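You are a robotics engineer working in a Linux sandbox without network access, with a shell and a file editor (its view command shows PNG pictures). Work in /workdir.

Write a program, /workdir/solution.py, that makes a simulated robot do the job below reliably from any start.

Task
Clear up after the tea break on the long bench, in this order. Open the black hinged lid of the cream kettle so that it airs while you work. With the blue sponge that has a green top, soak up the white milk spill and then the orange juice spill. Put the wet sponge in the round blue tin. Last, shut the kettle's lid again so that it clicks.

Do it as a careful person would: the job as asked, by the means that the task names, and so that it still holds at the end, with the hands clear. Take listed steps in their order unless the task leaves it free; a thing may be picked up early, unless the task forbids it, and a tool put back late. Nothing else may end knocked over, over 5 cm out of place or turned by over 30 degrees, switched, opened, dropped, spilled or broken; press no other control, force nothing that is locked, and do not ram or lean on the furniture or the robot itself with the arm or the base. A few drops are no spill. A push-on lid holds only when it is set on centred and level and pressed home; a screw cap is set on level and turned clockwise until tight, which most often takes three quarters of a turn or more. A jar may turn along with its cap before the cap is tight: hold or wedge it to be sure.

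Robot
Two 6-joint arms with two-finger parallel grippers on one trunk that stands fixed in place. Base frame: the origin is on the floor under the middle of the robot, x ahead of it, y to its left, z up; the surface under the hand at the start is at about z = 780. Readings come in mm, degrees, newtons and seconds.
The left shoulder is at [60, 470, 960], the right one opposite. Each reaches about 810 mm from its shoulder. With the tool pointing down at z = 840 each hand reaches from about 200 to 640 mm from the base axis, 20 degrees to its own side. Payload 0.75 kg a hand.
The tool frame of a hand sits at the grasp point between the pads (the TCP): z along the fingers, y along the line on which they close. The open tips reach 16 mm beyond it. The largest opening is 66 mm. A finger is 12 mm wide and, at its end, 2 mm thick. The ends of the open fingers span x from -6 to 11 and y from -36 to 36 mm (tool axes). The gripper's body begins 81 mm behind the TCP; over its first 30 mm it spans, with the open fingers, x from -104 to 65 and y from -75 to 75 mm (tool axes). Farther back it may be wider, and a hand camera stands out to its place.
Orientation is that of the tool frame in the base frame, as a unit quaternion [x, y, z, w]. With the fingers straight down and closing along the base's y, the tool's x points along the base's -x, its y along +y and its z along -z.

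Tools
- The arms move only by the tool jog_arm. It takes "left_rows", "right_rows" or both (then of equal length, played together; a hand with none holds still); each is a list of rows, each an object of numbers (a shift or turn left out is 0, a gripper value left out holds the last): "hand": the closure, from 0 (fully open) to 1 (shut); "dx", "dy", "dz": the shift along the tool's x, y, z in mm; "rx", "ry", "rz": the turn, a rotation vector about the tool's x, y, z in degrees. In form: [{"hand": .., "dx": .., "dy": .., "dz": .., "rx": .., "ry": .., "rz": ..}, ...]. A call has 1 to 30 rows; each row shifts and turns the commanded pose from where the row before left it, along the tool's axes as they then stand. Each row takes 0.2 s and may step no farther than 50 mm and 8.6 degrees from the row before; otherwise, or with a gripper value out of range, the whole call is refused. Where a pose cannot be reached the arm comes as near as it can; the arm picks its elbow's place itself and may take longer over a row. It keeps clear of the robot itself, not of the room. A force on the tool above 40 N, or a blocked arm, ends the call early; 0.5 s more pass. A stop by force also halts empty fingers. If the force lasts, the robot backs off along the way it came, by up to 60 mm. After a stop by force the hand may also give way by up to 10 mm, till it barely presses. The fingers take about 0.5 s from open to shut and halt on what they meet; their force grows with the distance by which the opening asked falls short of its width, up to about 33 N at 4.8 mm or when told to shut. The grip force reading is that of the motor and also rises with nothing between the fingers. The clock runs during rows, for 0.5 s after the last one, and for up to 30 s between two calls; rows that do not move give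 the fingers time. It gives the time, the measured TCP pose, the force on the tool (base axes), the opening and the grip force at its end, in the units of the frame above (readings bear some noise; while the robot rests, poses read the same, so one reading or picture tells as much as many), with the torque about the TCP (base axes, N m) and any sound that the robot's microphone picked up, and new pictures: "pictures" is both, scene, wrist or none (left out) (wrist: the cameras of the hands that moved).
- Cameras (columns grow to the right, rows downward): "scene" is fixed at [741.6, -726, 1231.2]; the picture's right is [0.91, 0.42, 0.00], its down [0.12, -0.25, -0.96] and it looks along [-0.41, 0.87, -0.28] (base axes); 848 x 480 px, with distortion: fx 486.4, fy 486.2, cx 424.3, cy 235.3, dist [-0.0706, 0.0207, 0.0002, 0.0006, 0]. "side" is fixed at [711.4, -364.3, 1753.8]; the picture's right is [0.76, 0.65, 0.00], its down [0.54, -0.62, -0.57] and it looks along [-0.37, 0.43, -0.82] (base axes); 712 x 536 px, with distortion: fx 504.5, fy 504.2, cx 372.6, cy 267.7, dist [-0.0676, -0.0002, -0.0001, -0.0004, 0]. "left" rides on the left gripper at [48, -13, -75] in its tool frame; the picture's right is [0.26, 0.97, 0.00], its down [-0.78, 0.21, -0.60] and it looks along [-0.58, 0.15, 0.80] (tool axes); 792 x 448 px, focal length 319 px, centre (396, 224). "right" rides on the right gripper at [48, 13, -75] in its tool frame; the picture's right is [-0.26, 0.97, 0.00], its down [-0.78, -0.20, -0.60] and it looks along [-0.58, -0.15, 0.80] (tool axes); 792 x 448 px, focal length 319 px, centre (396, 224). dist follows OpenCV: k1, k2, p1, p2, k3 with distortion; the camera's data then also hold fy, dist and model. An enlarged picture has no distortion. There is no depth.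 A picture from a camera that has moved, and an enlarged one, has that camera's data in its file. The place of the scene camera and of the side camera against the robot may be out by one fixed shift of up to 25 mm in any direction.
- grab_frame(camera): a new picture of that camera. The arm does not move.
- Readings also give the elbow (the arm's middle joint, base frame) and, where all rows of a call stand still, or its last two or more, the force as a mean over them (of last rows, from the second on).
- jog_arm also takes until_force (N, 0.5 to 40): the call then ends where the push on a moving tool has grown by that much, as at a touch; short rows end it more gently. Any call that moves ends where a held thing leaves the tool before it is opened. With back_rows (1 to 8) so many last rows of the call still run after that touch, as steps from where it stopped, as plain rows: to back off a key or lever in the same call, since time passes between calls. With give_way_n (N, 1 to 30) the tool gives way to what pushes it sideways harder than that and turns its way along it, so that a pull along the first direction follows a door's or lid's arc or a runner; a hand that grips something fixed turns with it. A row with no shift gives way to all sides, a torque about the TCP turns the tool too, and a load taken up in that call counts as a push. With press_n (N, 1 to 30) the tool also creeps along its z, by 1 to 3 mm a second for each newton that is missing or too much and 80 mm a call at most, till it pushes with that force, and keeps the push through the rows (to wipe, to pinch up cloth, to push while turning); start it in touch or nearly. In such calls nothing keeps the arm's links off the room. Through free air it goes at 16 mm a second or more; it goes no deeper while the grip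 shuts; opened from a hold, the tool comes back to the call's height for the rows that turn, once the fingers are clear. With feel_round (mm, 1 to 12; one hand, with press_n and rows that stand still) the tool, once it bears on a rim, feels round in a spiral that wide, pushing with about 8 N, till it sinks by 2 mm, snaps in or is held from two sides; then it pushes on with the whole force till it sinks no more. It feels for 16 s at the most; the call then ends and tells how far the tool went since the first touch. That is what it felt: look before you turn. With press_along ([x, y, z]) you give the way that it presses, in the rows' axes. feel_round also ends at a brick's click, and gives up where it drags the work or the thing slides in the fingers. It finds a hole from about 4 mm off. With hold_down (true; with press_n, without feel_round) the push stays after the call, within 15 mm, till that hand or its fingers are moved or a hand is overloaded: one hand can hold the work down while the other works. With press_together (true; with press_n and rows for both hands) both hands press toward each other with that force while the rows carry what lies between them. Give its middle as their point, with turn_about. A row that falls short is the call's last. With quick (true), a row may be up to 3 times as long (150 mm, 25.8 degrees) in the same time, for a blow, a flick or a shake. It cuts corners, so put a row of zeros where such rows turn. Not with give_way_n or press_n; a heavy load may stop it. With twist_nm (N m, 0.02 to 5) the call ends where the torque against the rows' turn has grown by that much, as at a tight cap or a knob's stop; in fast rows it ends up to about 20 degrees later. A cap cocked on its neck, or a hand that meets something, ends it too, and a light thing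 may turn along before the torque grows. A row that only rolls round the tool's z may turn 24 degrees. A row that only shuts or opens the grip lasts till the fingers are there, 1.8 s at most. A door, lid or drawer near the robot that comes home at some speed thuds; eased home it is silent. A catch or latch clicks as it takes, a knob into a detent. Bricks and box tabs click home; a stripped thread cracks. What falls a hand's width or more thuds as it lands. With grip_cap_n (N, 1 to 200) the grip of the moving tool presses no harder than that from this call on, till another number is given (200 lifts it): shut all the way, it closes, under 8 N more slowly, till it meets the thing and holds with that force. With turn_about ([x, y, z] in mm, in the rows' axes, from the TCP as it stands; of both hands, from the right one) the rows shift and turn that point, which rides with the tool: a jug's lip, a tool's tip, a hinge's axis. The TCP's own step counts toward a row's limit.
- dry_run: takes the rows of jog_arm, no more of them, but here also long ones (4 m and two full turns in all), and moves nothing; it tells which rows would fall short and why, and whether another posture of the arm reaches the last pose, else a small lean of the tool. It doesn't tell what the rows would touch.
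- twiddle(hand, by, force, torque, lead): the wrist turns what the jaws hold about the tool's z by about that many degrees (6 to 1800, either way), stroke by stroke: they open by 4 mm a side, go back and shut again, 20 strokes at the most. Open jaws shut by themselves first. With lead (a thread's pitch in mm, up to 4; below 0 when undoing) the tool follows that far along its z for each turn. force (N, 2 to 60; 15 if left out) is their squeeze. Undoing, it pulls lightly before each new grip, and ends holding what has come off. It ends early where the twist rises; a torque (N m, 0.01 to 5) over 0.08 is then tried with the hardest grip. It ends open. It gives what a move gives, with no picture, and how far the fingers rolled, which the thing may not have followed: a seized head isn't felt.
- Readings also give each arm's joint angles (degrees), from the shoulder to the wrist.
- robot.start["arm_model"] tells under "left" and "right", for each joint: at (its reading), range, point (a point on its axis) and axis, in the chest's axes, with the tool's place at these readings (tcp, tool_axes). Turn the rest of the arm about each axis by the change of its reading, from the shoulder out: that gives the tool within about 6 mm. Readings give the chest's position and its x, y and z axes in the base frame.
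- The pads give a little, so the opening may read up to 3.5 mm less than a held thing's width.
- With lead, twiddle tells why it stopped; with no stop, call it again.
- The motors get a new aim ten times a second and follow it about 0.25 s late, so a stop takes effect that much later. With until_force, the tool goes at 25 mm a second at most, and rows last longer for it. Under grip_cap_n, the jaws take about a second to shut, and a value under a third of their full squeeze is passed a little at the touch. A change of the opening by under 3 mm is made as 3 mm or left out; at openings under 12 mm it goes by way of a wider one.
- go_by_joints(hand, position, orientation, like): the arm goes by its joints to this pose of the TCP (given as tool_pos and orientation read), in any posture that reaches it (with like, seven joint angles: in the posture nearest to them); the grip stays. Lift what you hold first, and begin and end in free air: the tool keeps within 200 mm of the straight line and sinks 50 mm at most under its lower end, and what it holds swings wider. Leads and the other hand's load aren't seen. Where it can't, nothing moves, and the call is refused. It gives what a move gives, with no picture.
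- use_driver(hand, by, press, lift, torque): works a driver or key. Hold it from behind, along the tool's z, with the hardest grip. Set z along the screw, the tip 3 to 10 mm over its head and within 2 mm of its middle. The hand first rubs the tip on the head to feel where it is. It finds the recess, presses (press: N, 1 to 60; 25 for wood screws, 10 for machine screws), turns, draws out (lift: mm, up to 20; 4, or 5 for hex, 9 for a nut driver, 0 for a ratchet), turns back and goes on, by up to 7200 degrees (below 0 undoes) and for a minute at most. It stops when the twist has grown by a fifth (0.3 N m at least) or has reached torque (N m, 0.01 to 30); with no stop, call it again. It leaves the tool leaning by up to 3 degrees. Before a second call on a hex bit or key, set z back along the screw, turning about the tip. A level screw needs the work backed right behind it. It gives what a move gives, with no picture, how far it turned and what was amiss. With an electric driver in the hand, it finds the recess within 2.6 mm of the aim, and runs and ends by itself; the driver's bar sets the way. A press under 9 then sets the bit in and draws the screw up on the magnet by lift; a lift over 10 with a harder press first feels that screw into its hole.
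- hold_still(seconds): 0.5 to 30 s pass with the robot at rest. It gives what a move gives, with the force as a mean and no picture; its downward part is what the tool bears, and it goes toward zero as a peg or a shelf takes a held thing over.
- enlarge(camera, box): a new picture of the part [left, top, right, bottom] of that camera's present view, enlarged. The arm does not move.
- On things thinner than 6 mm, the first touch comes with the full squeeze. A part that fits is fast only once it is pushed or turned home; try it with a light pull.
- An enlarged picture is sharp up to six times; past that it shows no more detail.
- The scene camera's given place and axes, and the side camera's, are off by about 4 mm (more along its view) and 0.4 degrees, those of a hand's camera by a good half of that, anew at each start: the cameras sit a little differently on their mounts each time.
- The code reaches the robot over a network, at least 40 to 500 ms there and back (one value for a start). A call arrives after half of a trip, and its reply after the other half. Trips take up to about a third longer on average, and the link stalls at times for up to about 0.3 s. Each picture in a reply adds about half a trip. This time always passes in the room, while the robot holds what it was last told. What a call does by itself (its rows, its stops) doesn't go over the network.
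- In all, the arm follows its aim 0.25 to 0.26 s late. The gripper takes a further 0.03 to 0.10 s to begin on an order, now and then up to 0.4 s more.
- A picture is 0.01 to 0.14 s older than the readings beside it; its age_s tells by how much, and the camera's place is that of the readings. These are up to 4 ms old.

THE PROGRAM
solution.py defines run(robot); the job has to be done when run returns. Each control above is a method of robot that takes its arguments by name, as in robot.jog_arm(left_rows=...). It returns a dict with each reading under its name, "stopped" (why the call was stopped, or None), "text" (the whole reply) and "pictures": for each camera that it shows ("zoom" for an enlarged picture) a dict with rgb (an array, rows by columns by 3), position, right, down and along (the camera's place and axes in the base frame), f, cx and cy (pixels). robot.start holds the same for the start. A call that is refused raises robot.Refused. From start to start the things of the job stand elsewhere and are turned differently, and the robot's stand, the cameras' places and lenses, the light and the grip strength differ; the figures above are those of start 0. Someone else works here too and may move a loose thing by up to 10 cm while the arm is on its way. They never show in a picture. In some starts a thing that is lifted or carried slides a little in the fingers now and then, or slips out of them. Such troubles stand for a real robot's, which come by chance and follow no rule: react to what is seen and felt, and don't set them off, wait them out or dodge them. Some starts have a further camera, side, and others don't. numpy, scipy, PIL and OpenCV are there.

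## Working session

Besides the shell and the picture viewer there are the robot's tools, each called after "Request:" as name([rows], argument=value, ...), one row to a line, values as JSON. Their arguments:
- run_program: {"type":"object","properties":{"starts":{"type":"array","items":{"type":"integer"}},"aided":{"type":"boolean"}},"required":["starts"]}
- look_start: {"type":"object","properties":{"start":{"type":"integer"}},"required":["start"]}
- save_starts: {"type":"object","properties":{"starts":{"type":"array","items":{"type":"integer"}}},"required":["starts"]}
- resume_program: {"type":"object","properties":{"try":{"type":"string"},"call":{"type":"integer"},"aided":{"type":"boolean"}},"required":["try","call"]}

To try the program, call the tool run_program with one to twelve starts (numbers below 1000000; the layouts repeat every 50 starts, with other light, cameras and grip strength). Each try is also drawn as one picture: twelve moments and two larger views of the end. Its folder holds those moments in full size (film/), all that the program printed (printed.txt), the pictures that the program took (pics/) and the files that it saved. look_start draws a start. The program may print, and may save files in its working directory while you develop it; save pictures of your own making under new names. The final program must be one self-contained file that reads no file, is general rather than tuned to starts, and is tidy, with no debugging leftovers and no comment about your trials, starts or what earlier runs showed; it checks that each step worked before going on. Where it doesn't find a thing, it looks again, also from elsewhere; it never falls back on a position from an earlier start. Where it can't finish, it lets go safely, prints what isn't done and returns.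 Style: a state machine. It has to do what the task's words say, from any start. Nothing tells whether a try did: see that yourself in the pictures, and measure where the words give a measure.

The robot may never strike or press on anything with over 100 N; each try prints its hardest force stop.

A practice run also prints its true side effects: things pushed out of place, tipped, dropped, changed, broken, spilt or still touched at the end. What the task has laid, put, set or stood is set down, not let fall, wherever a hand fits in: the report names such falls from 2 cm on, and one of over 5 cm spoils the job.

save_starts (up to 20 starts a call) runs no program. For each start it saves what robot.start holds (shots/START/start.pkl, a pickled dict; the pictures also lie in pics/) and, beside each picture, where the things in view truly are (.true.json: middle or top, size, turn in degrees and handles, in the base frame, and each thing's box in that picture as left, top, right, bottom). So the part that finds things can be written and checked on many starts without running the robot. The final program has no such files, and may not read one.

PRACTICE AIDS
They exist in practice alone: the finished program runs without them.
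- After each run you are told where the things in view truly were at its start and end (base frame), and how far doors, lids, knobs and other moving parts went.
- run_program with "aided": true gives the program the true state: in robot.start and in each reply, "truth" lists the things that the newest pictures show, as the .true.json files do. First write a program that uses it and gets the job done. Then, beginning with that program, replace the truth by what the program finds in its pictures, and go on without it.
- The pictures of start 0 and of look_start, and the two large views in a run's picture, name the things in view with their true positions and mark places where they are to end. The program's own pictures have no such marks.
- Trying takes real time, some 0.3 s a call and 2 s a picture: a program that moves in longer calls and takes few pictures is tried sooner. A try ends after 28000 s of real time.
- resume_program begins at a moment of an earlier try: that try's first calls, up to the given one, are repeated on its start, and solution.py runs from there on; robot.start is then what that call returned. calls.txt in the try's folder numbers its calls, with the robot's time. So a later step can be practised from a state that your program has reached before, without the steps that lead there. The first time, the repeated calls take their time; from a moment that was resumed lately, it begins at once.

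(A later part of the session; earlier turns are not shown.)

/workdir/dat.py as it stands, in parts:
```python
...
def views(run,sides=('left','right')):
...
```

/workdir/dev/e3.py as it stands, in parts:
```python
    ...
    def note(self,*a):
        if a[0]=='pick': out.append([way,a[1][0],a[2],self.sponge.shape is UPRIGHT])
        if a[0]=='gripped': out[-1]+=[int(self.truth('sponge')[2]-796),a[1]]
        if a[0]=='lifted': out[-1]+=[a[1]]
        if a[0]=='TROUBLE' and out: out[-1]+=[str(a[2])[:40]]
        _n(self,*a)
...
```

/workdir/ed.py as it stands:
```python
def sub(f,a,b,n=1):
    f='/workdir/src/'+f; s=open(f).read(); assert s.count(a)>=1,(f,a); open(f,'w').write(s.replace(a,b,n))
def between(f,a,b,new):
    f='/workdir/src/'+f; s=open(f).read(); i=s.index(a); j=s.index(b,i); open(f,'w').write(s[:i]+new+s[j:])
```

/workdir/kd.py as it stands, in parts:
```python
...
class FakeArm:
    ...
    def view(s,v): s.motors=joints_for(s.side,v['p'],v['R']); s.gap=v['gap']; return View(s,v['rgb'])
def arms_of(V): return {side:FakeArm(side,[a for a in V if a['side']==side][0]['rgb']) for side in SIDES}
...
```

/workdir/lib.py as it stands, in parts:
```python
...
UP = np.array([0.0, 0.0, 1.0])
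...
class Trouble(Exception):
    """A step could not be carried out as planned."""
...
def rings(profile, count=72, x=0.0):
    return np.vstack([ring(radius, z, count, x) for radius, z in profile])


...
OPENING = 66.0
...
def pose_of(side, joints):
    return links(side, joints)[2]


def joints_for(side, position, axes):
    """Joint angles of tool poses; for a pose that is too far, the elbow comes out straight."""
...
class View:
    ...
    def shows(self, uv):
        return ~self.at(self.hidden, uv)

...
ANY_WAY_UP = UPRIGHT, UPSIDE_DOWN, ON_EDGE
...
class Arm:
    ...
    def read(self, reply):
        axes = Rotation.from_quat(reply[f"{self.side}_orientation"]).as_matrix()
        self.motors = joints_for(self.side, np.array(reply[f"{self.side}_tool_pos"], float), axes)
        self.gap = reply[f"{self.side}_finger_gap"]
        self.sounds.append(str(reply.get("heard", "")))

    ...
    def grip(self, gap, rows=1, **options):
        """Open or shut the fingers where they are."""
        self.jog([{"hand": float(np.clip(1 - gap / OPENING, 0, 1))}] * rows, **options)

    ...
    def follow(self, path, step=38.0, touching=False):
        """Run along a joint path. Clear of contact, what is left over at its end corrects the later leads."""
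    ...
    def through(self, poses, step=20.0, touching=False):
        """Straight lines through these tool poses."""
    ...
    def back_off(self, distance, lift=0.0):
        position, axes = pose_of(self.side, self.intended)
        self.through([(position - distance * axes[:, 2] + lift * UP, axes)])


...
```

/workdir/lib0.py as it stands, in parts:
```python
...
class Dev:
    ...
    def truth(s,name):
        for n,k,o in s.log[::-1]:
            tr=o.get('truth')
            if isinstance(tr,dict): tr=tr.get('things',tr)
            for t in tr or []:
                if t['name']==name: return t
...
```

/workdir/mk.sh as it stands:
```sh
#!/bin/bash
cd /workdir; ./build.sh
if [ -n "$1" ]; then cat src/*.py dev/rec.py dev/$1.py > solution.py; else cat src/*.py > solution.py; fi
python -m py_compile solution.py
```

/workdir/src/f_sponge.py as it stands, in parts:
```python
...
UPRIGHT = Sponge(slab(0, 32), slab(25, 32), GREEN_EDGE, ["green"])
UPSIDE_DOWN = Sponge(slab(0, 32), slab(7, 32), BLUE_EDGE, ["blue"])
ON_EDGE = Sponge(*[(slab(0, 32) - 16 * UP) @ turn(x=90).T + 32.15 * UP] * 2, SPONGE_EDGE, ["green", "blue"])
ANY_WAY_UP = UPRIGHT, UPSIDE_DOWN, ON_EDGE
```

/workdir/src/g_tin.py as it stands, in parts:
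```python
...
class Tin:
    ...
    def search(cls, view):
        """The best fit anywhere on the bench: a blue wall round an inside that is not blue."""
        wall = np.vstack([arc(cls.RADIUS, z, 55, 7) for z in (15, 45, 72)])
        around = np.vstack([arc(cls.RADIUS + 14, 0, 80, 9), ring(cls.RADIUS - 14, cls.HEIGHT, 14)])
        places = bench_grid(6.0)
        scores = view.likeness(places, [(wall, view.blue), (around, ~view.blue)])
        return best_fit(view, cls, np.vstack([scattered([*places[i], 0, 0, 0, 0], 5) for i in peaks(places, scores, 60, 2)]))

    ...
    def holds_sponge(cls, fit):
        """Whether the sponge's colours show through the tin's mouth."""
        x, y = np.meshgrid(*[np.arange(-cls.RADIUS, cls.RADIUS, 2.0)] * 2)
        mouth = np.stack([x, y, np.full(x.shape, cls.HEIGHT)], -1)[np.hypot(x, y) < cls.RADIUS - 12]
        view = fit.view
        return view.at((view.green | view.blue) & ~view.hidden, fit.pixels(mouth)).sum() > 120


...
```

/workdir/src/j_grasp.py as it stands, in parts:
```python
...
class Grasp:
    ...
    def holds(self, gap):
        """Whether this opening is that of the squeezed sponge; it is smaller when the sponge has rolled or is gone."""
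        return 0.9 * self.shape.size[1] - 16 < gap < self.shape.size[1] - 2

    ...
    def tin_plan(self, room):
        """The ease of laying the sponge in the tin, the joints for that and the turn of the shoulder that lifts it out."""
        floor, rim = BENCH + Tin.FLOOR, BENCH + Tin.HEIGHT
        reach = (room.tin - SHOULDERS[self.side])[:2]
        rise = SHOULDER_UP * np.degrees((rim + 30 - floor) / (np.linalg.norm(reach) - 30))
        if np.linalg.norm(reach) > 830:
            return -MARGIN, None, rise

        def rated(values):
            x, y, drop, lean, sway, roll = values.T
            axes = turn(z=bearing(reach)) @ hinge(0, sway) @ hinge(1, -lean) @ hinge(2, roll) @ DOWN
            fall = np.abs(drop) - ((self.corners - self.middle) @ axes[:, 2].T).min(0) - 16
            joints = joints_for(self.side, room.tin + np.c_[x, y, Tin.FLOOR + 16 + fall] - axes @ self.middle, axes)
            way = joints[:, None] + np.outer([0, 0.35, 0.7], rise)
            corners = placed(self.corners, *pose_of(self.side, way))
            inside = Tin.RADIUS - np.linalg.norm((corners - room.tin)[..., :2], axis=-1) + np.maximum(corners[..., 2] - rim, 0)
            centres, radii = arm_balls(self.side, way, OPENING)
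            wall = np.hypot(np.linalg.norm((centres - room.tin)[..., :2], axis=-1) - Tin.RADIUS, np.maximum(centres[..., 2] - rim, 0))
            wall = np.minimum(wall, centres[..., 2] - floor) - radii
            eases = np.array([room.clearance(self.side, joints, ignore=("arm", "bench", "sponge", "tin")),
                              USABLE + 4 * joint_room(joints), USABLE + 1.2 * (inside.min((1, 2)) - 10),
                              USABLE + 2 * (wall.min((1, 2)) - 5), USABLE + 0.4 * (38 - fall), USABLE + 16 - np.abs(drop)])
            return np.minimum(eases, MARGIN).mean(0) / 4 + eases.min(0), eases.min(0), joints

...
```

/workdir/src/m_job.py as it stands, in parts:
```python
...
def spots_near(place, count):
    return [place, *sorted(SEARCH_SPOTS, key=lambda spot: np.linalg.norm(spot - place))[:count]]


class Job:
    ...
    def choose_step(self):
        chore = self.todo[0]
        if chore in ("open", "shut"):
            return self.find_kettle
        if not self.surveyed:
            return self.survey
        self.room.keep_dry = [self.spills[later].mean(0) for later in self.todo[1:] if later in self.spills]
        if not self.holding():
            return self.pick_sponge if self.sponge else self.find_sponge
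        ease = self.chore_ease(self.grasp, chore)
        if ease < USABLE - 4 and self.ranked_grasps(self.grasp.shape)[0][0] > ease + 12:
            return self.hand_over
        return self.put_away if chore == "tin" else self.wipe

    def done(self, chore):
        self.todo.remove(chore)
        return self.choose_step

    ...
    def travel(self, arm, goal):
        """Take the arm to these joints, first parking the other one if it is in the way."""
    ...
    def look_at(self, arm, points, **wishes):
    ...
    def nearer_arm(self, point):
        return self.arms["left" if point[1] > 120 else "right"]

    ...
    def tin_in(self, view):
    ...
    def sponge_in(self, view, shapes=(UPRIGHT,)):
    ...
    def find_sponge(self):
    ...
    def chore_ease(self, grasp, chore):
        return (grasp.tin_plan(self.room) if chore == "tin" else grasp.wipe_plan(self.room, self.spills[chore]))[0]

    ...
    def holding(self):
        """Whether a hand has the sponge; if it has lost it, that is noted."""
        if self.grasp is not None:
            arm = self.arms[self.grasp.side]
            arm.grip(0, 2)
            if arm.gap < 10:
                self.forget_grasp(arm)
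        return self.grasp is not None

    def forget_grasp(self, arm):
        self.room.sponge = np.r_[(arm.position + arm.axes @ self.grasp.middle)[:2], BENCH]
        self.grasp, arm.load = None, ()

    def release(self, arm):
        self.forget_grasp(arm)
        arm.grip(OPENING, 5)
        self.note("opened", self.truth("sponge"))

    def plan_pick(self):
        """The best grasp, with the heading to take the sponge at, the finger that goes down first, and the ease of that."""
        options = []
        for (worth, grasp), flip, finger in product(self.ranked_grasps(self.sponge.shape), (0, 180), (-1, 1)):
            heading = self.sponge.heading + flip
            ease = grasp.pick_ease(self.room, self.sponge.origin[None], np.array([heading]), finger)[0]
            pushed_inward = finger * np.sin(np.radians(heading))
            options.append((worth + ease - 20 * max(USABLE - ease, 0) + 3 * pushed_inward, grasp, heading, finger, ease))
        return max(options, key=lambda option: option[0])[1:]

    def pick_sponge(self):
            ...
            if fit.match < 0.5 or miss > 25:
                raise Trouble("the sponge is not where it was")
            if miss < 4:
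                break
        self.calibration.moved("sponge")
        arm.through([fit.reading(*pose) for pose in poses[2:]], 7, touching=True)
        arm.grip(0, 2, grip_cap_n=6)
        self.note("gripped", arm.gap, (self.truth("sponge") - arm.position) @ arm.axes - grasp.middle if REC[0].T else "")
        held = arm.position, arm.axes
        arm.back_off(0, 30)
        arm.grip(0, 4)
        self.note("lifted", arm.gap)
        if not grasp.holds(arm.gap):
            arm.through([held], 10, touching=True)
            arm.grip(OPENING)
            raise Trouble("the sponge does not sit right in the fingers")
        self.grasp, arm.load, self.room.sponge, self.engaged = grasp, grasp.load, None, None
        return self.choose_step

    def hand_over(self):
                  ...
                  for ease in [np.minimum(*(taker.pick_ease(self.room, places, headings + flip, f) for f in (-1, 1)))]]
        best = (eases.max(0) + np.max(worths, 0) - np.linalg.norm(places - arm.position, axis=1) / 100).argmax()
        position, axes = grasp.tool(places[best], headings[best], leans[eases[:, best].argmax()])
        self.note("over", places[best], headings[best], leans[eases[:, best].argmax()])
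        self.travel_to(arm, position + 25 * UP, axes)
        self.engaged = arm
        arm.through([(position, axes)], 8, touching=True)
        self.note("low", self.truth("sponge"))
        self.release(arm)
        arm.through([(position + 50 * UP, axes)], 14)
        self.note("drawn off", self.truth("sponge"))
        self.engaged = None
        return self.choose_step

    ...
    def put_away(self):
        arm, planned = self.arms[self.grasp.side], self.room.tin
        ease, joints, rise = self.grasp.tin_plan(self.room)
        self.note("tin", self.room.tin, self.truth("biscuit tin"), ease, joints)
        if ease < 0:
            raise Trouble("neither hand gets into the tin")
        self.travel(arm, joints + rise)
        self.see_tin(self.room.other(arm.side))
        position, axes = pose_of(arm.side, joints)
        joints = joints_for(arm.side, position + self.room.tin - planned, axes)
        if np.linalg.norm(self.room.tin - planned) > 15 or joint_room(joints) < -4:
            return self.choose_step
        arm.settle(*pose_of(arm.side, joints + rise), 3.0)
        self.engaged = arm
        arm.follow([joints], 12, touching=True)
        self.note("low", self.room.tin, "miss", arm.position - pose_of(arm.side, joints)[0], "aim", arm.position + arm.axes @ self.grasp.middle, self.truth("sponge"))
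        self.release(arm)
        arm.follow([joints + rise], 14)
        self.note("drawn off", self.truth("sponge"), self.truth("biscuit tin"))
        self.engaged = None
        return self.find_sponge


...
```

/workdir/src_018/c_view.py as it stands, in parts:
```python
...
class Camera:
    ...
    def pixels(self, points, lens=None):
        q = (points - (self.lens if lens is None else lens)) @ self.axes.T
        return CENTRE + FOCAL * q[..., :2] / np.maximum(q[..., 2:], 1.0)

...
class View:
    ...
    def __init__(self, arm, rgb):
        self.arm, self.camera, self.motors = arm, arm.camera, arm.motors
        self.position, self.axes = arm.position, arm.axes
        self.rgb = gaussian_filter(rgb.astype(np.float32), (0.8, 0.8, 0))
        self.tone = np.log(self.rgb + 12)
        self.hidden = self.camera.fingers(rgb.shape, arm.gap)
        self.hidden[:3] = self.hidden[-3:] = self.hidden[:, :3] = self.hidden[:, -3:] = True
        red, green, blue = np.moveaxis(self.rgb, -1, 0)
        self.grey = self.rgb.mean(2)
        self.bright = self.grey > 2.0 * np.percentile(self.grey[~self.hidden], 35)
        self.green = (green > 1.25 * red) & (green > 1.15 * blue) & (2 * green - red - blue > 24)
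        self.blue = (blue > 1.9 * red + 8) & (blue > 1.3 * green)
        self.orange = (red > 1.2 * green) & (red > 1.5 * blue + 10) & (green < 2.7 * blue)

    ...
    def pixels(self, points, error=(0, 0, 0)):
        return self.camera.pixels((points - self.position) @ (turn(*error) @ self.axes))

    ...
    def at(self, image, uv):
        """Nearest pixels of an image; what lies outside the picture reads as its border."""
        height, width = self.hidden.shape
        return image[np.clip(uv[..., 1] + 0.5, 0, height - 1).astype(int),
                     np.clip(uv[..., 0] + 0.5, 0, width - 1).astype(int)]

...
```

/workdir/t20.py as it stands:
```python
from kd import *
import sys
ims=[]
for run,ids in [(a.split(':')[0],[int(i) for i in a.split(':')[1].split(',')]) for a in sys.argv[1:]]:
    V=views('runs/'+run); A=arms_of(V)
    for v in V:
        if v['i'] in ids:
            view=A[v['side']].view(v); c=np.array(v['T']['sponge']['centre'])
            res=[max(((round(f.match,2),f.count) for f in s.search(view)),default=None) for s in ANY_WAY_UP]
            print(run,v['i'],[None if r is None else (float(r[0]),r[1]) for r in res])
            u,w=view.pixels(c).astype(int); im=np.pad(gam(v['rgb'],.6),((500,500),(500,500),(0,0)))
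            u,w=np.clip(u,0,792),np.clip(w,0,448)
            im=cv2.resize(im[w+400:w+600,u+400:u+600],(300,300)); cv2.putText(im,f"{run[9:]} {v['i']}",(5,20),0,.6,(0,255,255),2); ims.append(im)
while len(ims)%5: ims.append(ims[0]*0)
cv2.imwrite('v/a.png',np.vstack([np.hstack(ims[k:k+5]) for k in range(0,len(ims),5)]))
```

```bash
cd /workdir && cat > /tmp/e.py <<'EOF'
from ed import *
J='m_job.py'
sub('c_view.py','''        self.orange = (''','''        self.foam = self.blue | self.bright & (blue > 1.42 * red) & (blue > 1.15 * green)
        self.orange = (''')
sub('f_sponge.py','BLUE_EDGE, ["blue"])','BLUE_EDGE, ["foam"])')
sub('f_sponge.py','["green", "blue"]','["green", "foam"]')
sub('g_tin.py','(view.green | view.blue) & ~view.hidden, fit.pixels(mouth)','(view.green | view.foam) & ~view.hidden, fit.pixels(mouth)')
sub('j_grasp.py','0.9 * self.shape.size[1] - 16 < gap','0.85 * self.shape.size[1] - 16 < gap')
between(J,'    def release(self','    def plan_pick','''    def release(self, arm, height=None):
        """Let go and come up, straight or by the joints that `height` gives. The open fingers can snag the sponge,
        so they feel for it after each short step."""
        position, axes = pose_of(arm.side, arm.intended)
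        height = height or (lambda up: joints_for(arm.side, position + up * UP, axes))
        arm.grip(OPENING, 5)
        self.note("opened", self.truth("sponge"))
        for up in (17, 34, 51):
            arm.follow([height(up)], 8)
            arm.grip(0, 2)
            self.note("felt", arm.gap, self.truth("sponge"))
            if arm.gap < 10:
                break
            arm.grip(OPENING, 5)
        arm.follow([height(60)], 14)

''')
between(J,'        held = arm.position, arm.axes','        self.grasp, arm.load, self.room.sponge, self.engaged','''        low = arm.position, arm.axes
        arm.back_off(0, 30)
        arm.grip(0, 4)
        self.note("lifted", arm.gap)
        if not grasp.holds(arm.gap):
            arm.through([(low[0] + 10 * UP, low[1])], 10, touching=True)
            self.release(arm)
            self.engaged = None
            raise Trouble("the sponge does not sit right in the fingers")
''')
sub(J,'''        self.release(arm)
        arm.through([(position + 50 * UP, axes)], 14)
''','''        self.forget_grasp(arm)
        self.release(arm)
''')
sub(J,'''        ease = self.chore_ease(self.grasp, chore)
''','''        if not self.grasp.holds(self.arms[self.grasp.side].gap):
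            return self.hand_over
        ease = self.chore_ease(self.grasp, chore)
''')
# tin: rise per millimetre
sub('j_grasp.py','''        """The ease of laying the sponge in the tin, the joints for that and the turn of the shoulder that lifts it out."""''',
'''        """The ease of laying the sponge in the tin, the joints for that and the shoulder's turn per millimetre of lift."""''')
sub('j_grasp.py','np.degrees((rim + 30 - floor) / (np.linalg.norm(reach) - 30))','np.degrees(1 / (np.linalg.norm(reach) - 30))')
sub('j_grasp.py','np.outer([0, 0.35, 0.7], rise)','np.outer([0, 39, 78], rise)')
sub(J,'        self.travel(arm, joints + rise)','        above = Tin.HEIGHT + 26\n        self.travel(arm, joints + above * rise)')
sub(J,'pose_of(arm.side, joints + rise), 3.0','pose_of(arm.side, joints + above * rise), 3.0')
sub(J,'''        arm.follow([joints], 12, touching=True)
''','''        arm.follow([joints + 20 * rise], 12)
        arm.follow([joints + 10 * rise], 8)
        arm.follow([joints], 8, touching=True)
''')
sub(J,'''        self.release(arm)
        arm.follow([joints + rise], 14)
''','''        self.forget_grasp(arm)
        self.release(arm, lambda up: joints + up * rise)
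        arm.follow([joints + above * rise], 14)
''')
EOF
PYTHONPATH=. python /tmp/e.py; ./mk.sh d2; python t20.py 031_start9:126,128,130,132,134,142 031_start37:139,141,143,146,149; cat > t22.py <<'EOF'
from kd import *
import glob
def count(fit):
    x, y = np.meshgrid(*[np.arange(-97.5, 97.5, 2.0)] * 2)
    mouth = np.stack([x, y, np.full(x.shape, 85)], -1)[np.hypot(x, y) < 85.5]; view=fit.view
    return [int(view.at(m & ~view.hidden, fit.pixels(mouth)).sum()) for m in (view.green,view.blue,view.foam)]
for run in sorted(glob.glob('runs/029_*')+glob.glob('runs/01[68]_*')+glob.glob('runs/031_*')):
    V=views(run); A=arms_of(V); out=[]
    for v in [v for v in V[2:] if v['p'][2]>1070 and v['gap']>60][:9]:
        f=Tin.search(A[v['side']].view(v)); T=v['T']
        if f.match>.6 and f.count>70:
            inside=np.linalg.norm(np.array(T['sponge']['centre'][:2])-T['biscuit tin']['centre'][:2])<90 if 'sponge' in T else 0
            out.append(('IN' if inside else '')+'/'.join(map(str,count(f))))
    print(run[5:],*out)
EOF
python t22.py
```

```text
031_start9 126 [None, (0.2, 66), (0.21, 64)]
031_start9 128 [None, None, None]
031_start9 130 [None, (0.84, 70), (0.4, 65)]
031_start9 132 [None, (0.9, 104), (0.43, 93)]
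031_start9 134 [None, (0.87, 75), (0.56, 68)]
031_start9 142 [None, (0.87, 85), (0.45, 93)]
031_start37 139 [None, (0.28, 71), (0.43, 64)]
031_start37 141 [None, (0.34, 63), (0.33, 63)]
031_start37 143 [None, (0.52, 60), (0.54, 67)]
031_start37 146 [None, None, (0.61, 145)]
031_start37 149 [(0.19, 170), (0.51, 148), (0.62, 112)]
016_start0 0/0/0 0/0/0 0/0/0 0/0/0 0/0/0
016_start12 0/0/30 0/0/92 0/0/82 0/0/0 IN21/0/0 IN0/1286/1290
016_start21 0/0/0 0/0/0 0/0/0 IN75/297/297 IN999/35/35 IN1083/0/0 IN819/0/0
018_start14 0/0/0 0/0/0 0/0/0 0/0/0
018_start28 0/0/518 0/0/402 0/0/419 0/0/421 0/0/388
018_start30 0/0/0 0/0/0
018_start36 0/0/0
029_start14 0/0/25 0/0/0 0/0/0 0/0/0 0/0/0 0/0/0 0/0/0
029_start22 0/0/0 0/0/0 0/0/0 0/0/0 IN0/0/0 IN1229/73/73
029_start36 0/0/0 0/0/0 0/0/0 0/0/0 IN43/362/362
029_start37 0/0/0 0/0/0 0/0/0 IN1004/0/0 IN851/172/179
031_start18 0/0/0 0/0/0
031_start25 0/0/0 0/0/0 0/0/0 0/0/0
031_start3 0/0/0 0/0/0 0/0/0 0/0/0 0/0/0 0/0/0 0/0/0
031_start31 0/0/469 0/0/0 0/0/0 0/0/0
031_start34 0/0/0 0/0/0 0/0/0 0/0/0
031_start36 0/0/0 0/0/0 0/0/0
031_start37 0/0/0 0/0/0
031_start9 0/0/0 0/0/0 0/0/0 0/0/0
```

```bash
cd /workdir && cat > /tmp/e.py <<'EOF'
from ed import *
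J='m_job.py'
between('g_tin.py','        view = fit.view\n        return view.at((view.green','\n\n# ------','''        view, uv = fit.view, fit.pixels(mouth)
        red, _, blue = view.at(view.rgb + 8, uv).T
        coloured = view.at(view.green, uv) | (blue / red > 1.45 * np.median(blue / red))
        return (coloured & view.shows(uv)).sum() > 120
''')
between(J,'    def find_sponge(self):','        raise Trouble("the sponge is nowhere','''    def find_sponge(self):
        for spot in spots_near(self.room.sponge, 9):
            view = self.look_at(self.nearer_arm(spot), spot + rings([(100, 0), (100, Tin.HEIGHT)], 10), ignore=("tin",))
            tin = self.tin_in(view) if self.todo[0] == "tin" else None
            if tin and Tin.holds_sponge(tin):
                self.room.sponge = None
                return self.done("tin")
            if self.sponge_in(view, ANY_WAY_UP):
                return self.choose_step
''')
EOF
PYTHONPATH=. python /tmp/e.py; ./mk.sh d2; python - <<'EOF'
s=open('t22.py').read()
s=s.replace("    return [int(view.at(m & ~view.hidden, fit.pixels(mouth)).sum()) for m in (view.green,view.blue,view.foam)]","    uv=fit.pixels(mouth); r,_,b=view.at(view.rgb+8,uv).T; q=b/r/np.median(b/r); sh=view.shows(uv)\n    return [int((m&sh).sum()) for m in (view.at(view.green,uv),q>1.3,q>1.45)]")
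open('t22.py','w').write(s)
EOF
python t22.py | sed 's# 0/0/0##g' | awk 'NF>1'
```

```text
016_start0 0/28/0 0/67/0
016_start12 IN21/0/0 IN0/1323/1292
016_start21 0/2/0 IN75/370/337 IN999/71/58 IN1083/10/6 IN819/0/0
018_start30 0/5/0 0/6/0
029_start14 0/17/5 0/1/0
029_start22 IN0/2/0 IN1229/132/115
029_start36 0/6/0 IN43/448/415
029_start37 IN1004/0/0 IN851/484/430
```

Request:
run_program(starts=[1,4,5,6,8,10,11,15,16,19,20,37], aided=true)

```text
start 1: the program ran to its end; ended at 291 s after 108 calls; force stops 0; side effects: sponge was let fall 3 cm into its place; picture: runs/032_start1/film.png
truly, at the start (base frame, mm): kettle lid middle [330.0, -254.0, 979.0], turned to -0.0 degrees (shut 0.0, open 82.0); sponge middle [310.0, 282.0, 796.0]; biscuit tin middle [577.0, -79.0, 822.0], turned 175.0 degrees; kettle middle [330.0, -282.0, 878.0], turned -90.0 degrees; old television middle [623.0, 640.0, 1272.0], turned -90.0 degrees; kettle switch middle [233.0, -306.0, 802.0], turned to -0.0 degrees (shut 0.0, open 14.0); yellow pot middle [350.0, -440.0, 830.0], turned 180.0 degrees
truly, at the end (base frame, mm): kettle lid middle [331.0, -255.0, 979.0], turned to -0.0 degrees (shut 0.0, open 82.0); sponge middle [586.0, -68.0, 800.0]; biscuit tin middle [572.0, -81.0, 822.0], turned 176.0 degrees; yellow pot middle [350.0, -440.0, 830.0], turned 180.0 degrees; old television middle [623.0, 640.0, 1272.0], turned -90.0 degrees; kettle middle [331.0, -283.0, 878.0], turned -88.0 degrees; kettle switch middle [235.0, -310.0, 802.0], turned to 0.0 degrees (shut 0.0, open 14.0)
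truly, parts that move: kettle lid turns from 0 (shut) to 82 (open) degrees: -0 at the start, -0 to 82 on the way, -0 at the end; kettle switch turns from 0 (shut) to 14 (open) degrees: -0 at the start, -0 to -0 on the way, 0 at the end
All done.

start 4: the program ran to its end; ended at 371 s after 140 calls; force stops 0; side effects: none; picture: runs/032_start4/film.png
truly, at the start (base frame, mm): kettle lid middle [380.0, -304.0, 979.0], turned to -0.0 degrees (shut 0.0, open 82.0); sponge middle [359.0, 265.0, 796.0]; biscuit tin middle [649.0, -141.0, 822.0], turned 59.0 degrees; kettle middle [380.0, -332.0, 878.0], turned -90.0 degrees; old television middle [673.0, 590.0, 1272.0], turned -90.0 degrees; kettle switch middle [283.0, -356.0, 802.0], turned to -0.0 degrees (shut 0.0, open 14.0)
truly, at the end (base frame, mm): kettle lid middle [384.0, -314.0, 979.0], turned to -0.0 degrees (shut 0.0, open 82.0); sponge middle [638.0, -138.0, 800.0]; biscuit tin middle [649.0, -141.0, 822.0], turned 59.0 degrees; kettle middle [389.0, -342.0, 878.0], turned -78.0 degrees; yellow pot middle [400.0, -490.0, 830.0], turned 180.0 degrees; kettle switch middle [300.0, -386.0, 802.0], turned to 0.0 degrees (shut 0.0, open 14.0); old television middle [673.0, 590.0, 1272.0], turned -90.0 degrees
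truly, parts that move: kettle lid turns from 0 (shut) to 82 (open) degrees: -0 at the start, -0 to 82 on the way, -0 at the end; kettle switch turns from 0 (shut) to 14 (open) degrees: -0 at the start, -0 to -0 on the way, 0 at the end
All done.

start 5: the program ran to its end; ended at 314 s after 122 calls; force stops 0; side effects: sponge was let fall 3 cm into its place; picture: runs/032_start5/film.png
truly, at the start (base frame, mm): kettle lid middle [330.0, -154.0, 979.0], turned to -0.0 degrees (shut 0.0, open 82.0); sponge middle [301.0, 214.0, 796.0]; biscuit tin middle [575.0, -58.0, 822.0], turned -117.0 degrees; kettle middle [330.0, -182.0, 878.0], turned -90.0 degrees; kettle switch middle [233.0, -206.0, 802.0], turned to -0.0 degrees (shut 0.0, open 14.0); yellow pot middle [350.0, -340.0, 830.0], turned 180.0 degrees
truly, at the end (base frame, mm): kettle lid middle [331.0, -154.0, 979.0], turned to -0.0 degrees (shut 0.0, open 82.0); sponge middle [567.0, -53.0, 800.0]; biscuit tin middle [572.0, -50.0, 822.0], turned -121.0 degrees; yellow pot middle [350.0, -340.0, 830.0], turned 180.0 degrees; old television middle [623.0, 740.0, 1272.0], turned -90.0 degrees
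truly, parts that move: kettle lid turns from 0 (shut) to 82 (open) degrees: -0 at the start, -0 to 81.9 on the way, -0 at the end; kettle switch turns from 0 (shut) to 14 (open) degrees: -0 at the start, -0 to -0 on the way, 0 at the end
press_lid: the kettle is not where it was
All done.

start 6: the program ran to its end; ended at 429 s after 166 calls; force stops 0; side effects: kettle was pushed out of place; picture: runs/032_start6/film.png
truly, at the start (base frame, mm): kettle lid middle [330.0, -304.0, 979.0], turned to -0.0 degrees (shut 0.0, open 82.0); sponge middle [308.0, 161.0, 796.0]; biscuit tin middle [563.0, -264.0, 822.0], turned 167.0 degrees; kettle middle [330.0, -332.0, 878.0], turned -90.0 degrees; old television middle [623.0, 590.0, 1272.0], turned -90.0 degrees; kettle switch middle [233.0, -356.0, 802.0], turned to -0.0 degrees (shut 0.0, open 14.0); yellow pot middle [350.0, -490.0, 830.0], turned 180.0 degrees
truly, at the end (base frame, mm): kettle lid middle [357.0, -330.0, 979.0], turned to -0.0 degrees (shut 0.0, open 82.0); sponge middle [588.0, -249.0, 800.0]; biscuit tin middle [563.0, -264.0, 822.0], turned 167.0 degrees; old television middle [623.0, 590.0, 1272.0], turned -90.0 degrees; kettle middle [341.0, -353.0, 878.0], turned -123.0 degrees; yellow pot middle [353.0, -495.0, 830.0], turned 177.0 degrees; kettle switch middle [247.0, -321.0, 802.0], turned to 0.0 degrees (shut 0.0, open 14.0)
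truly, parts that move: kettle lid turns from 0 (shut) to 82 (open) degrees: -0 at the start, -0 to 81.9 on the way, -0 at the end; kettle switch turns from 0 (shut) to 14 (open) degrees: -0 at the start, -0 to -0 on the way, 0 at the end
pick_sponge: the sponge does not sit right in the fingers
All done.

start 8: the program ran to its end; ended at 353 s after 128 calls; force stops 0; side effects: none; picture: runs/032_start8/film.png
truly, at the start (base frame, mm): kettle lid middle [330.0, -304.0, 979.0], turned to -0.0 degrees (shut 0.0, open 82.0); sponge middle [320.0, 245.0, 796.0]; biscuit tin middle [573.0, -204.0, 822.0], turned -88.0 degrees; kettle middle [330.0, -332.0, 878.0], turned -90.0 degrees; old television middle [623.0, 590.0, 1272.0], turned -90.0 degrees; kettle switch middle [233.0, -356.0, 802.0], turned to -0.0 degrees (shut 0.0, open 14.0); yellow pot middle [350.0, -490.0, 830.0], turned 180.0 degrees
truly, at the end (base frame, mm): kettle lid middle [330.0, -305.0, 979.0], turned to -0.0 degrees (shut 0.0, open 82.0); sponge middle [565.0, -186.0, 800.0]; biscuit tin middle [573.0, -204.0, 822.0], turned -88.0 degrees; old television middle [623.0, 590.0, 1272.0], turned -90.0 degrees; yellow pot middle [350.0, -490.0, 830.0], turned 180.0 degrees; kettle middle [330.0, -333.0, 878.0], turned -88.0 degrees; kettle switch middle [235.0, -360.0, 802.0], turned to 0.0 degrees (shut 0.0, open 14.0)
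truly, parts that move: kettle lid turns from 0 (shut) to 82 (open) degrees: -0 at the start, -0 to 81.9 on the way, -0 at the end; kettle switch turns from 0 (shut) to 14 (open) degrees: -0 at the start, -0 to -0 on the way, 0 at the end
All done.

start 10: the program ran to its end; ended at 454 s after 164 calls; force stops 0; side effects: none; picture: runs/032_start10/film.png
truly, at the start (base frame, mm): kettle lid middle [331.0, -303.0, 979.0], turned to -0.0 degrees (shut 0.0, open 82.0); sponge middle [300.0, 70.0, 796.0]; biscuit tin middle [597.0, -167.0, 822.0], turned 22.0 degrees; kettle middle [330.0, -331.0, 878.0], turned -90.0 degrees; old television middle [622.0, 590.0, 1272.0], turned -90.0 degrees; kettle switch middle [233.0, -355.0, 802.0], turned to -0.0 degrees (shut 0.0, open 14.0); yellow pot middle [350.0, -490.0, 830.0], turned -180.0 degrees
truly, at the end (base frame, mm): kettle lid middle [330.0, -304.0, 979.0], turned to -0.0 degrees (shut 0.0, open 82.0); sponge middle [588.0, -132.0, 800.0]; biscuit tin middle [597.0, -167.0, 822.0], turned 22.0 degrees; old television middle [622.0, 590.0, 1272.0], turned -90.0 degrees; yellow pot middle [350.0, -490.0, 830.0], turned -180.0 degrees; kettle middle [330.0, -332.0, 878.0], turned -89.0 degrees; kettle switch middle [234.0, -358.0, 802.0], turned to 0.0 degrees (shut 0.0, open 14.0)
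truly, parts that move: kettle lid turns from 0 (shut) to 82 (open) degrees: -0 at the start, -0 to 82 on the way, -0 at the end; kettle switch turns from 0 (shut) to 14 (open) degrees: -0 at the start, -0 to -0 on the way, 0 at the end
All done.

start 11: the program ran to its end; ended at 1402 s after 397 calls; force stops 0; side effects: sink sponge was dropped, not set down; sponge was let fall 29 cm into its place; picture: runs/032_start11/film.png
truly, at the start (base frame, mm): kettle lid middle [330.0, -304.0, 979.0], turned to -0.0 degrees (shut 0.0, open 82.0); sponge middle [295.0, 264.0, 796.0]; biscuit tin middle [582.0, -288.0, 822.0], turned -10.0 degrees; kettle middle [330.0, -332.0, 878.0], turned -90.0 degrees; old television middle [623.0, 590.0, 1272.0], turned -90.0 degrees; kettle switch middle [233.0, -356.0, 802.0], turned to -0.0 degrees (shut 0.0, open 14.0); yellow pot middle [350.0, -490.0, 830.0], turned 180.0 degrees
truly, at the end (base frame, mm): kettle lid middle [331.0, -355.0, 1036.0], turned to 81.9 degrees (shut 0.0, open 82.0); sponge middle [431.0, -257.0, 828.0]; biscuit tin middle [582.0, -288.0, 822.0], turned -10.0 degrees; old television middle [623.0, 590.0, 1272.0], turned -90.0 degrees; yellow pot middle [350.0, -490.0, 830.0], turned 180.0 degrees; kettle middle [330.0, -333.0, 878.0], turned -88.0 degrees; kettle switch middle [234.0, -360.0, 802.0], turned to 0.0 degrees (shut 0.0, open 14.0)
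truly, parts that move: kettle lid turns from 0 (shut) to 82 (open) degrees: -0 at the start, -0 to 81.9 on the way, 81.9 at the end; kettle switch turns from 0 (shut) to 14 (open) degrees: -0 at the start, -0 to -0 on the way, 0 at the end
survey: not found: tin
find_sponge: the left arm stopped in row 8 (left hand): the held thing left the tool; the commanded pose is now the measured one
find_sponge: the sponge is nowhere in sight
find_sponge: the sponge is nowhere in sight
find_sponge: the sponge is nowhere in sight
find_sponge: the sponge is nowhere in sight
find_sponge: the sponge is nowhere in sight
find_sponge: the sponge is nowhere in sight
find_sponge: the sponge is nowhere in sight
find_sponge: the sponge is nowhere in sight
find_sponge: the sponge is nowhere in sight
find_sponge: the sponge is nowhere in sight
find_sponge: the sponge is nowhere in sight
find_sponge: the sponge is nowhere in sight
Not done: put the sponge in the tin; shut the kettle's lid

start 15: the program ran to its end; ended at 275 s after 108 calls; force stops 1, the hardest at 40 N; side effects: none; picture: runs/032_start15/film.png
truly, at the start (base frame, mm): kettle lid middle [330.0, -254.0, 979.0], turned to -0.0 degrees (shut 0.0, open 82.0); sponge middle [263.0, 290.0, 796.0]; biscuit tin middle [588.0, -98.0, 822.0], turned -50.0 degrees; kettle middle [330.0, -282.0, 878.0], turned -90.0 degrees; old television middle [623.0, 640.0, 1272.0], turned -90.0 degrees; kettle switch middle [233.0, -306.0, 802.0], turned to -0.0 degrees (shut 0.0, open 14.0); yellow pot middle [350.0, -440.0, 830.0], turned 180.0 degrees
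truly, at the end (base frame, mm): kettle lid middle [330.0, -256.0, 979.0], turned to -0.0 degrees (shut 0.0, open 82.0); sponge middle [572.0, -109.0, 800.0]; biscuit tin middle [586.0, -99.0, 822.0], turned -49.0 degrees; yellow pot middle [350.0, -440.0, 830.0], turned 180.0 degrees; old television middle [623.0, 640.0, 1272.0], turned -90.0 degrees; kettle middle [330.0, -284.0, 878.0], turned -89.0 degrees; kettle switch middle [234.0, -309.0, 802.0], turned to 0.0 degrees (shut 0.0, open 14.0)
truly, parts that move: kettle lid turns from 0 (shut) to 82 (open) degrees: -0 at the start, -0 to 82 on the way, -0 at the end; kettle switch turns from 0 (shut) to 14 (open) degrees: -0 at the start, -0 to -0 on the way, 0 at the end
put_away: the left arm stopped in row 3 (left hand): the force on the tool passed its limit at 40 N (the readings are from after the stop); the commanded pose is now the measured one
All done.

start 16: the program ran to its end; ended at 376 s after 151 calls; force stops 0; side effects: none; picture: runs/032_start16/film.png
truly, at the start (base frame, mm): kettle lid middle [331.0, -153.0, 979.0], turned to -0.0 degrees (shut 0.0, open 82.0); sponge middle [290.0, 189.0, 796.0]; biscuit tin middle [593.0, 17.0, 822.0], turned -35.0 degrees; kettle middle [330.0, -181.0, 878.0], turned -90.0 degrees; kettle switch middle [233.0, -205.0, 802.0], turned to -0.0 degrees (shut 0.0, open 14.0); yellow pot middle [350.0, -340.0, 830.0], turned -180.0 degrees
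truly, at the end (base frame, mm): kettle lid middle [329.0, -154.0, 979.0], turned to -0.0 degrees (shut 0.0, open 82.0); sponge middle [580.0, 22.0, 800.0]; biscuit tin middle [586.0, 20.0, 822.0], turned -34.0 degrees; yellow pot middle [350.0, -340.0, 830.0], turned -180.0 degrees; old television middle [622.0, 740.0, 1272.0], turned -90.0 degrees
truly, parts that move: kettle lid turns from 0 (shut) to 82 (open) degrees: -0 at the start, -0 to 81.9 on the way, -0 at the end; kettle switch turns from 0 (shut) to 14 (open) degrees: -0 at the start, -0 to -0 on the way, 0 at the end
All done.

start 19: the program ran to its end; ended at 388 s after 143 calls; force stops 0; side effects: sponge was let fall 3 cm into its place; picture: runs/032_start19/film.png
truly, at the start (base frame, mm): kettle lid middle [330.0, -254.0, 979.0], turned to -0.0 degrees (shut 0.0, open 82.0); sponge middle [326.0, 228.0, 796.0]; biscuit tin middle [587.0, -96.0, 822.0], turned -72.0 degrees; kettle middle [330.0, -282.0, 878.0], turned -90.0 degrees; old television middle [623.0, 640.0, 1272.0], turned -90.0 degrees; kettle switch middle [233.0, -306.0, 802.0], turned to -0.0 degrees (shut 0.0, open 14.0); yellow pot middle [350.0, -440.0, 830.0], turned 180.0 degrees
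truly, at the end (base frame, mm): kettle lid middle [330.0, -252.0, 979.0], turned to -0.0 degrees (shut 0.0, open 82.0); sponge middle [602.0, -94.0, 800.0]; biscuit tin middle [584.0, -95.0, 822.0], turned -72.0 degrees; yellow pot middle [350.0, -440.0, 830.0], turned 180.0 degrees; old television middle [623.0, 640.0, 1272.0], turned -90.0 degrees; kettle middle [330.0, -280.0, 878.0], turned -89.0 degrees; kettle switch middle [234.0, -305.0, 802.0], turned to 0.0 degrees (shut 0.0, open 14.0)
truly, parts that move: kettle lid turns from 0 (shut) to 82 (open) degrees: -0 at the start, -0 to 81.9 on the way, -0 at the end; kettle switch turns from 0 (shut) to 14 (open) degrees: -0 at the start, -0 to -0 on the way, 0 at the end
All done.

start 20: the program ran to its end; ended at 385 s after 134 calls; force stops 0; side effects: none; picture: runs/032_start20/film.png
truly, at the start (base frame, mm): kettle lid middle [380.0, -204.0, 979.0], turned to -0.0 degrees (shut 0.0, open 82.0); sponge middle [305.0, 221.0, 796.0]; biscuit tin middle [636.0, -104.0, 822.0], turned -98.0 degrees; kettle middle [380.0, -232.0, 878.0], turned -90.0 degrees; kettle switch middle [283.0, -256.0, 802.0], turned to -0.0 degrees (shut 0.0, open 14.0)
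truly, at the end (base frame, mm): kettle lid middle [380.0, -204.0, 979.0], turned to -0.0 degrees (shut 0.0, open 82.0); sponge middle [622.0, -114.0, 831.0]; biscuit tin middle [634.0, -106.0, 822.0], turned -99.0 degrees; yellow pot middle [400.0, -390.0, 830.0], turned 180.0 degrees; kettle middle [380.0, -232.0, 878.0], turned -89.0 degrees; old television middle [673.0, 690.0, 1272.0], turned -90.0 degrees; kettle switch middle [284.0, -258.0, 802.0], turned to 0.0 degrees (shut 0.0, open 14.0)
truly, parts that move: kettle lid turns from 0 (shut) to 82 (open) degrees: -0 at the start, -0 to 81.9 on the way, -0 at the end; kettle switch turns from 0 (shut) to 14 (open) degrees: -0 at the start, -0 to -0 on the way, 0 at the end
All done.

start 37: the program ran to its end; ended at 292 s after 104 calls; force stops 0; side effects: none; picture: runs/032_start37/film.png
truly, at the start (base frame, mm): kettle lid middle [330.0, -254.0, 979.0], turned to -0.0 degrees (shut 0.0, open 82.0); sponge middle [359.0, 278.0, 796.0]; biscuit tin middle [530.0, -92.0, 822.0], turned 84.0 degrees; kettle middle [330.0, -282.0, 878.0], turned -90.0 degrees; old television middle [623.0, 640.0, 1272.0], turned -90.0 degrees; kettle switch middle [233.0, -306.0, 802.0], turned to -0.0 degrees (shut 0.0, open 14.0); yellow pot middle [350.0, -440.0, 830.0], turned 180.0 degrees
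truly, at the end (base frame, mm): kettle lid middle [330.0, -256.0, 979.0], turned to -0.0 degrees (shut 0.0, open 82.0); sponge middle [509.0, -85.0, 831.0]; biscuit tin middle [525.0, -91.0, 822.0], turned 86.0 degrees; yellow pot middle [350.0, -440.0, 830.0], turned 180.0 degrees; old television middle [623.0, 640.0, 1272.0], turned -90.0 degrees; kettle middle [330.0, -284.0, 878.0], turned -89.0 degrees; kettle switch middle [234.0, -310.0, 802.0], turned to 0.0 degrees (shut 0.0, open 14.0)
truly, parts that move: kettle lid turns from 0 (shut) to 82 (open) degrees: -0 at the start, -0 to 82 on the way, -0 at the end; kettle switch turns from 0 (shut) to 14 (open) degrees: -0 at the start, -0 to -0 on the way, 0 at the end
All done.
```

```bash
cd /workdir && cat > n.sh <<'EOF'
#!/bin/bash
# n.sh run pattern [width]
grep -v " cal " runs/$1/notes.txt | grep -E "$2" | sed 's/; the commanded.*one//; s/ (the readings are from after the stop)//' | cut -c1-${3:-140}
EOF
chmod +x n.sh; echo == 6; ./n.sh 032_start6 . | grep -v "tinfit\|corner" | awk 'NR>6' | grep -v "s sponge\|stock"; echo == 11; ./n.sh 032_start11 . | awk '/find_sponge the left/{print; exit} {print}' | tail -12; ./n.sh 032_start11 tinfit | head -30 | awk '{printf "%s %s,%s %s/%s; ",$1,$4,$5,$(NF-1),$NF}'
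```

```text
== 6
[36] 83s pick right 30 96.10 1 26.25 
[51] 119s gripped 40.30 [5.4 6.3 10.2] 
[53] 122s lifted 35.30 
[55] 126s opened [326 173 796] 
[57] 133s felt 0.00 [326 173 796] 
[58] 134s TROUBLE pick_sponge the sponge does not sit right in the fingers [326 173 796] 
[61] 142s pick left -35 276.44 -1 40.00 
[73] 166s gripped 51.80 [1.7 7.4 6.6] 
[75] 169s lifted 48.70 
[76] 170s wipe milk [323.2 -83 780 ] 75.45 33.44 
[80] 192s wiped 49.00 -1.92 [359 -118 796] 
[85] 203s residue 0 48.70 [-3.1 -8.2 3.3] 
[86] 204s wipe juice [430.6 68.7 780 ] -157.28 37.17 
[90] 225s wiped 49.00 -0.93 [454 97 796] 
[93] 231s residue 0 48.70 [6.7 0.3 13.6] 
[94] 233s over [323.2 7 780 ] 60 20 
[97] 248s low [328 3 806] 
[98] 250s opened [328 6 796] 
[100] 256s felt 0.00 [328 7 796] 
[101] 258s drawn off [328 7 796] 
[104] 268s pick right 15 60.92 1 40.00 
[107] 277s pick right 0 60.45 1 40.00 
[125] 310s gripped 51.00 [-5.1 0.9 2.7] 
[127] 314s lifted 46.50 
[128] 315s tin [579.6 -284.4 780 ] [563 -264 822] 26.32 [21.8 48.2 61.9 -4.4 69.6 -93.1] 
[133] 334s tin [558.3 -255 780 ] [563 -264 822] 26.30 [24.8 50.6 57.2 -4.4 74.1 -66.5] 
[140] 352s low [560.5 -257.1 780 ] miss [0.3 -2.2 -4.6] aim [567 -262 797.6] [568 -257 800] | lid 42.80 [4 -23 7] 1
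[141] 353s opened [568 -258 800] | lid 40.90 [4 -24 7] 1
[143] 357s felt 47.60 [570 -258 800] | lid 2.90 [11 -21 0] -33
[146] 366s felt 0.00 [588 -249 800] 
[148] 369s drawn off [588 -249 800] [563 -264 822] 
[163] 416s pressed 9 | lid -0.00 [11 -21 0] -33
== 11
[65] 186s residue 0 50.60 [-10.1 2.1 -3.2] 
[66] 188s over [324.7 22.1 780 ] 60 20 
[68] 200s low [315 11 811] 
[69] 202s opened [317 15 796] 
[71] 209s felt 0.20 [295 28 800] 
[72] 211s drawn off [316 18 829] 
[75] 220s tinfit [578 -278 780 0 0 0] 0.00 0 
[76] 222s tinfit [578 -278 780 0 0 0] 0.00 0 
[78] 225s tinfit [573.1 -276.5 781 -7.6 -0.1 1.6] 0.83 66 
[80] 229s tinfit [585.6 -279.9 780  5.9 -0.1 -0 ] 0.60 23 
[82] 231s tinfit [577.5 -278 782  4.3 0.3 0.8] 0.77 62 
[83] 236s TROUBLE find_sponge the left arm stopped in row 8 (left hand): the held thing left the tool [337 223 796] 
[29] [567.2,-239.7 0.53/125; [31] [200,-650 0.00/0; [33] [200,-650 0.00/0; [36] [576.4,-282.2 0.66/86; [38] [200,-650 0.00/0; [75] [578,-278 0.00/0; [76] [578,-278 0.00/0; [78] [573.1,-276.5 0.83/66; [80] [585.6,-279.9 0.60/23; [82] [577.5,-278 0.77/62; [85] [570.9,-274.8 0.81/57; [103] [569.5,-274.2 0.81/56; [104] [570.1,-274.1 0.80/57; [106] [575.1,-278.1 0.89/139; [108] [578.1,-289 0.57/16; [110] [576.7,-283.7 0.81/132; [113] [364.3,202 0.00/0; [115] [585.7,-268.2 0.53/72; [117] [576.8,-284.9 0.84/82; [119] [574.9,-277.2 0.89/126; [121] [580,-286.9 0.83/116; [123] [576.6,-287.3 0.73/34; [125] [584,-287.2 0.83/77; [126] [568.8,-275.1 0.83/68; [128] [578.5,-283.7 0.66/29; [130] [577.8,-284.9 0.78/52; [132] [599.1,-300.3 0.75/45; [133] [586.5,-271.8 0.78/44; [135] [567.5,-285.9 0.16/37; [137] [576.1,-280.6 0.87/114; 
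```

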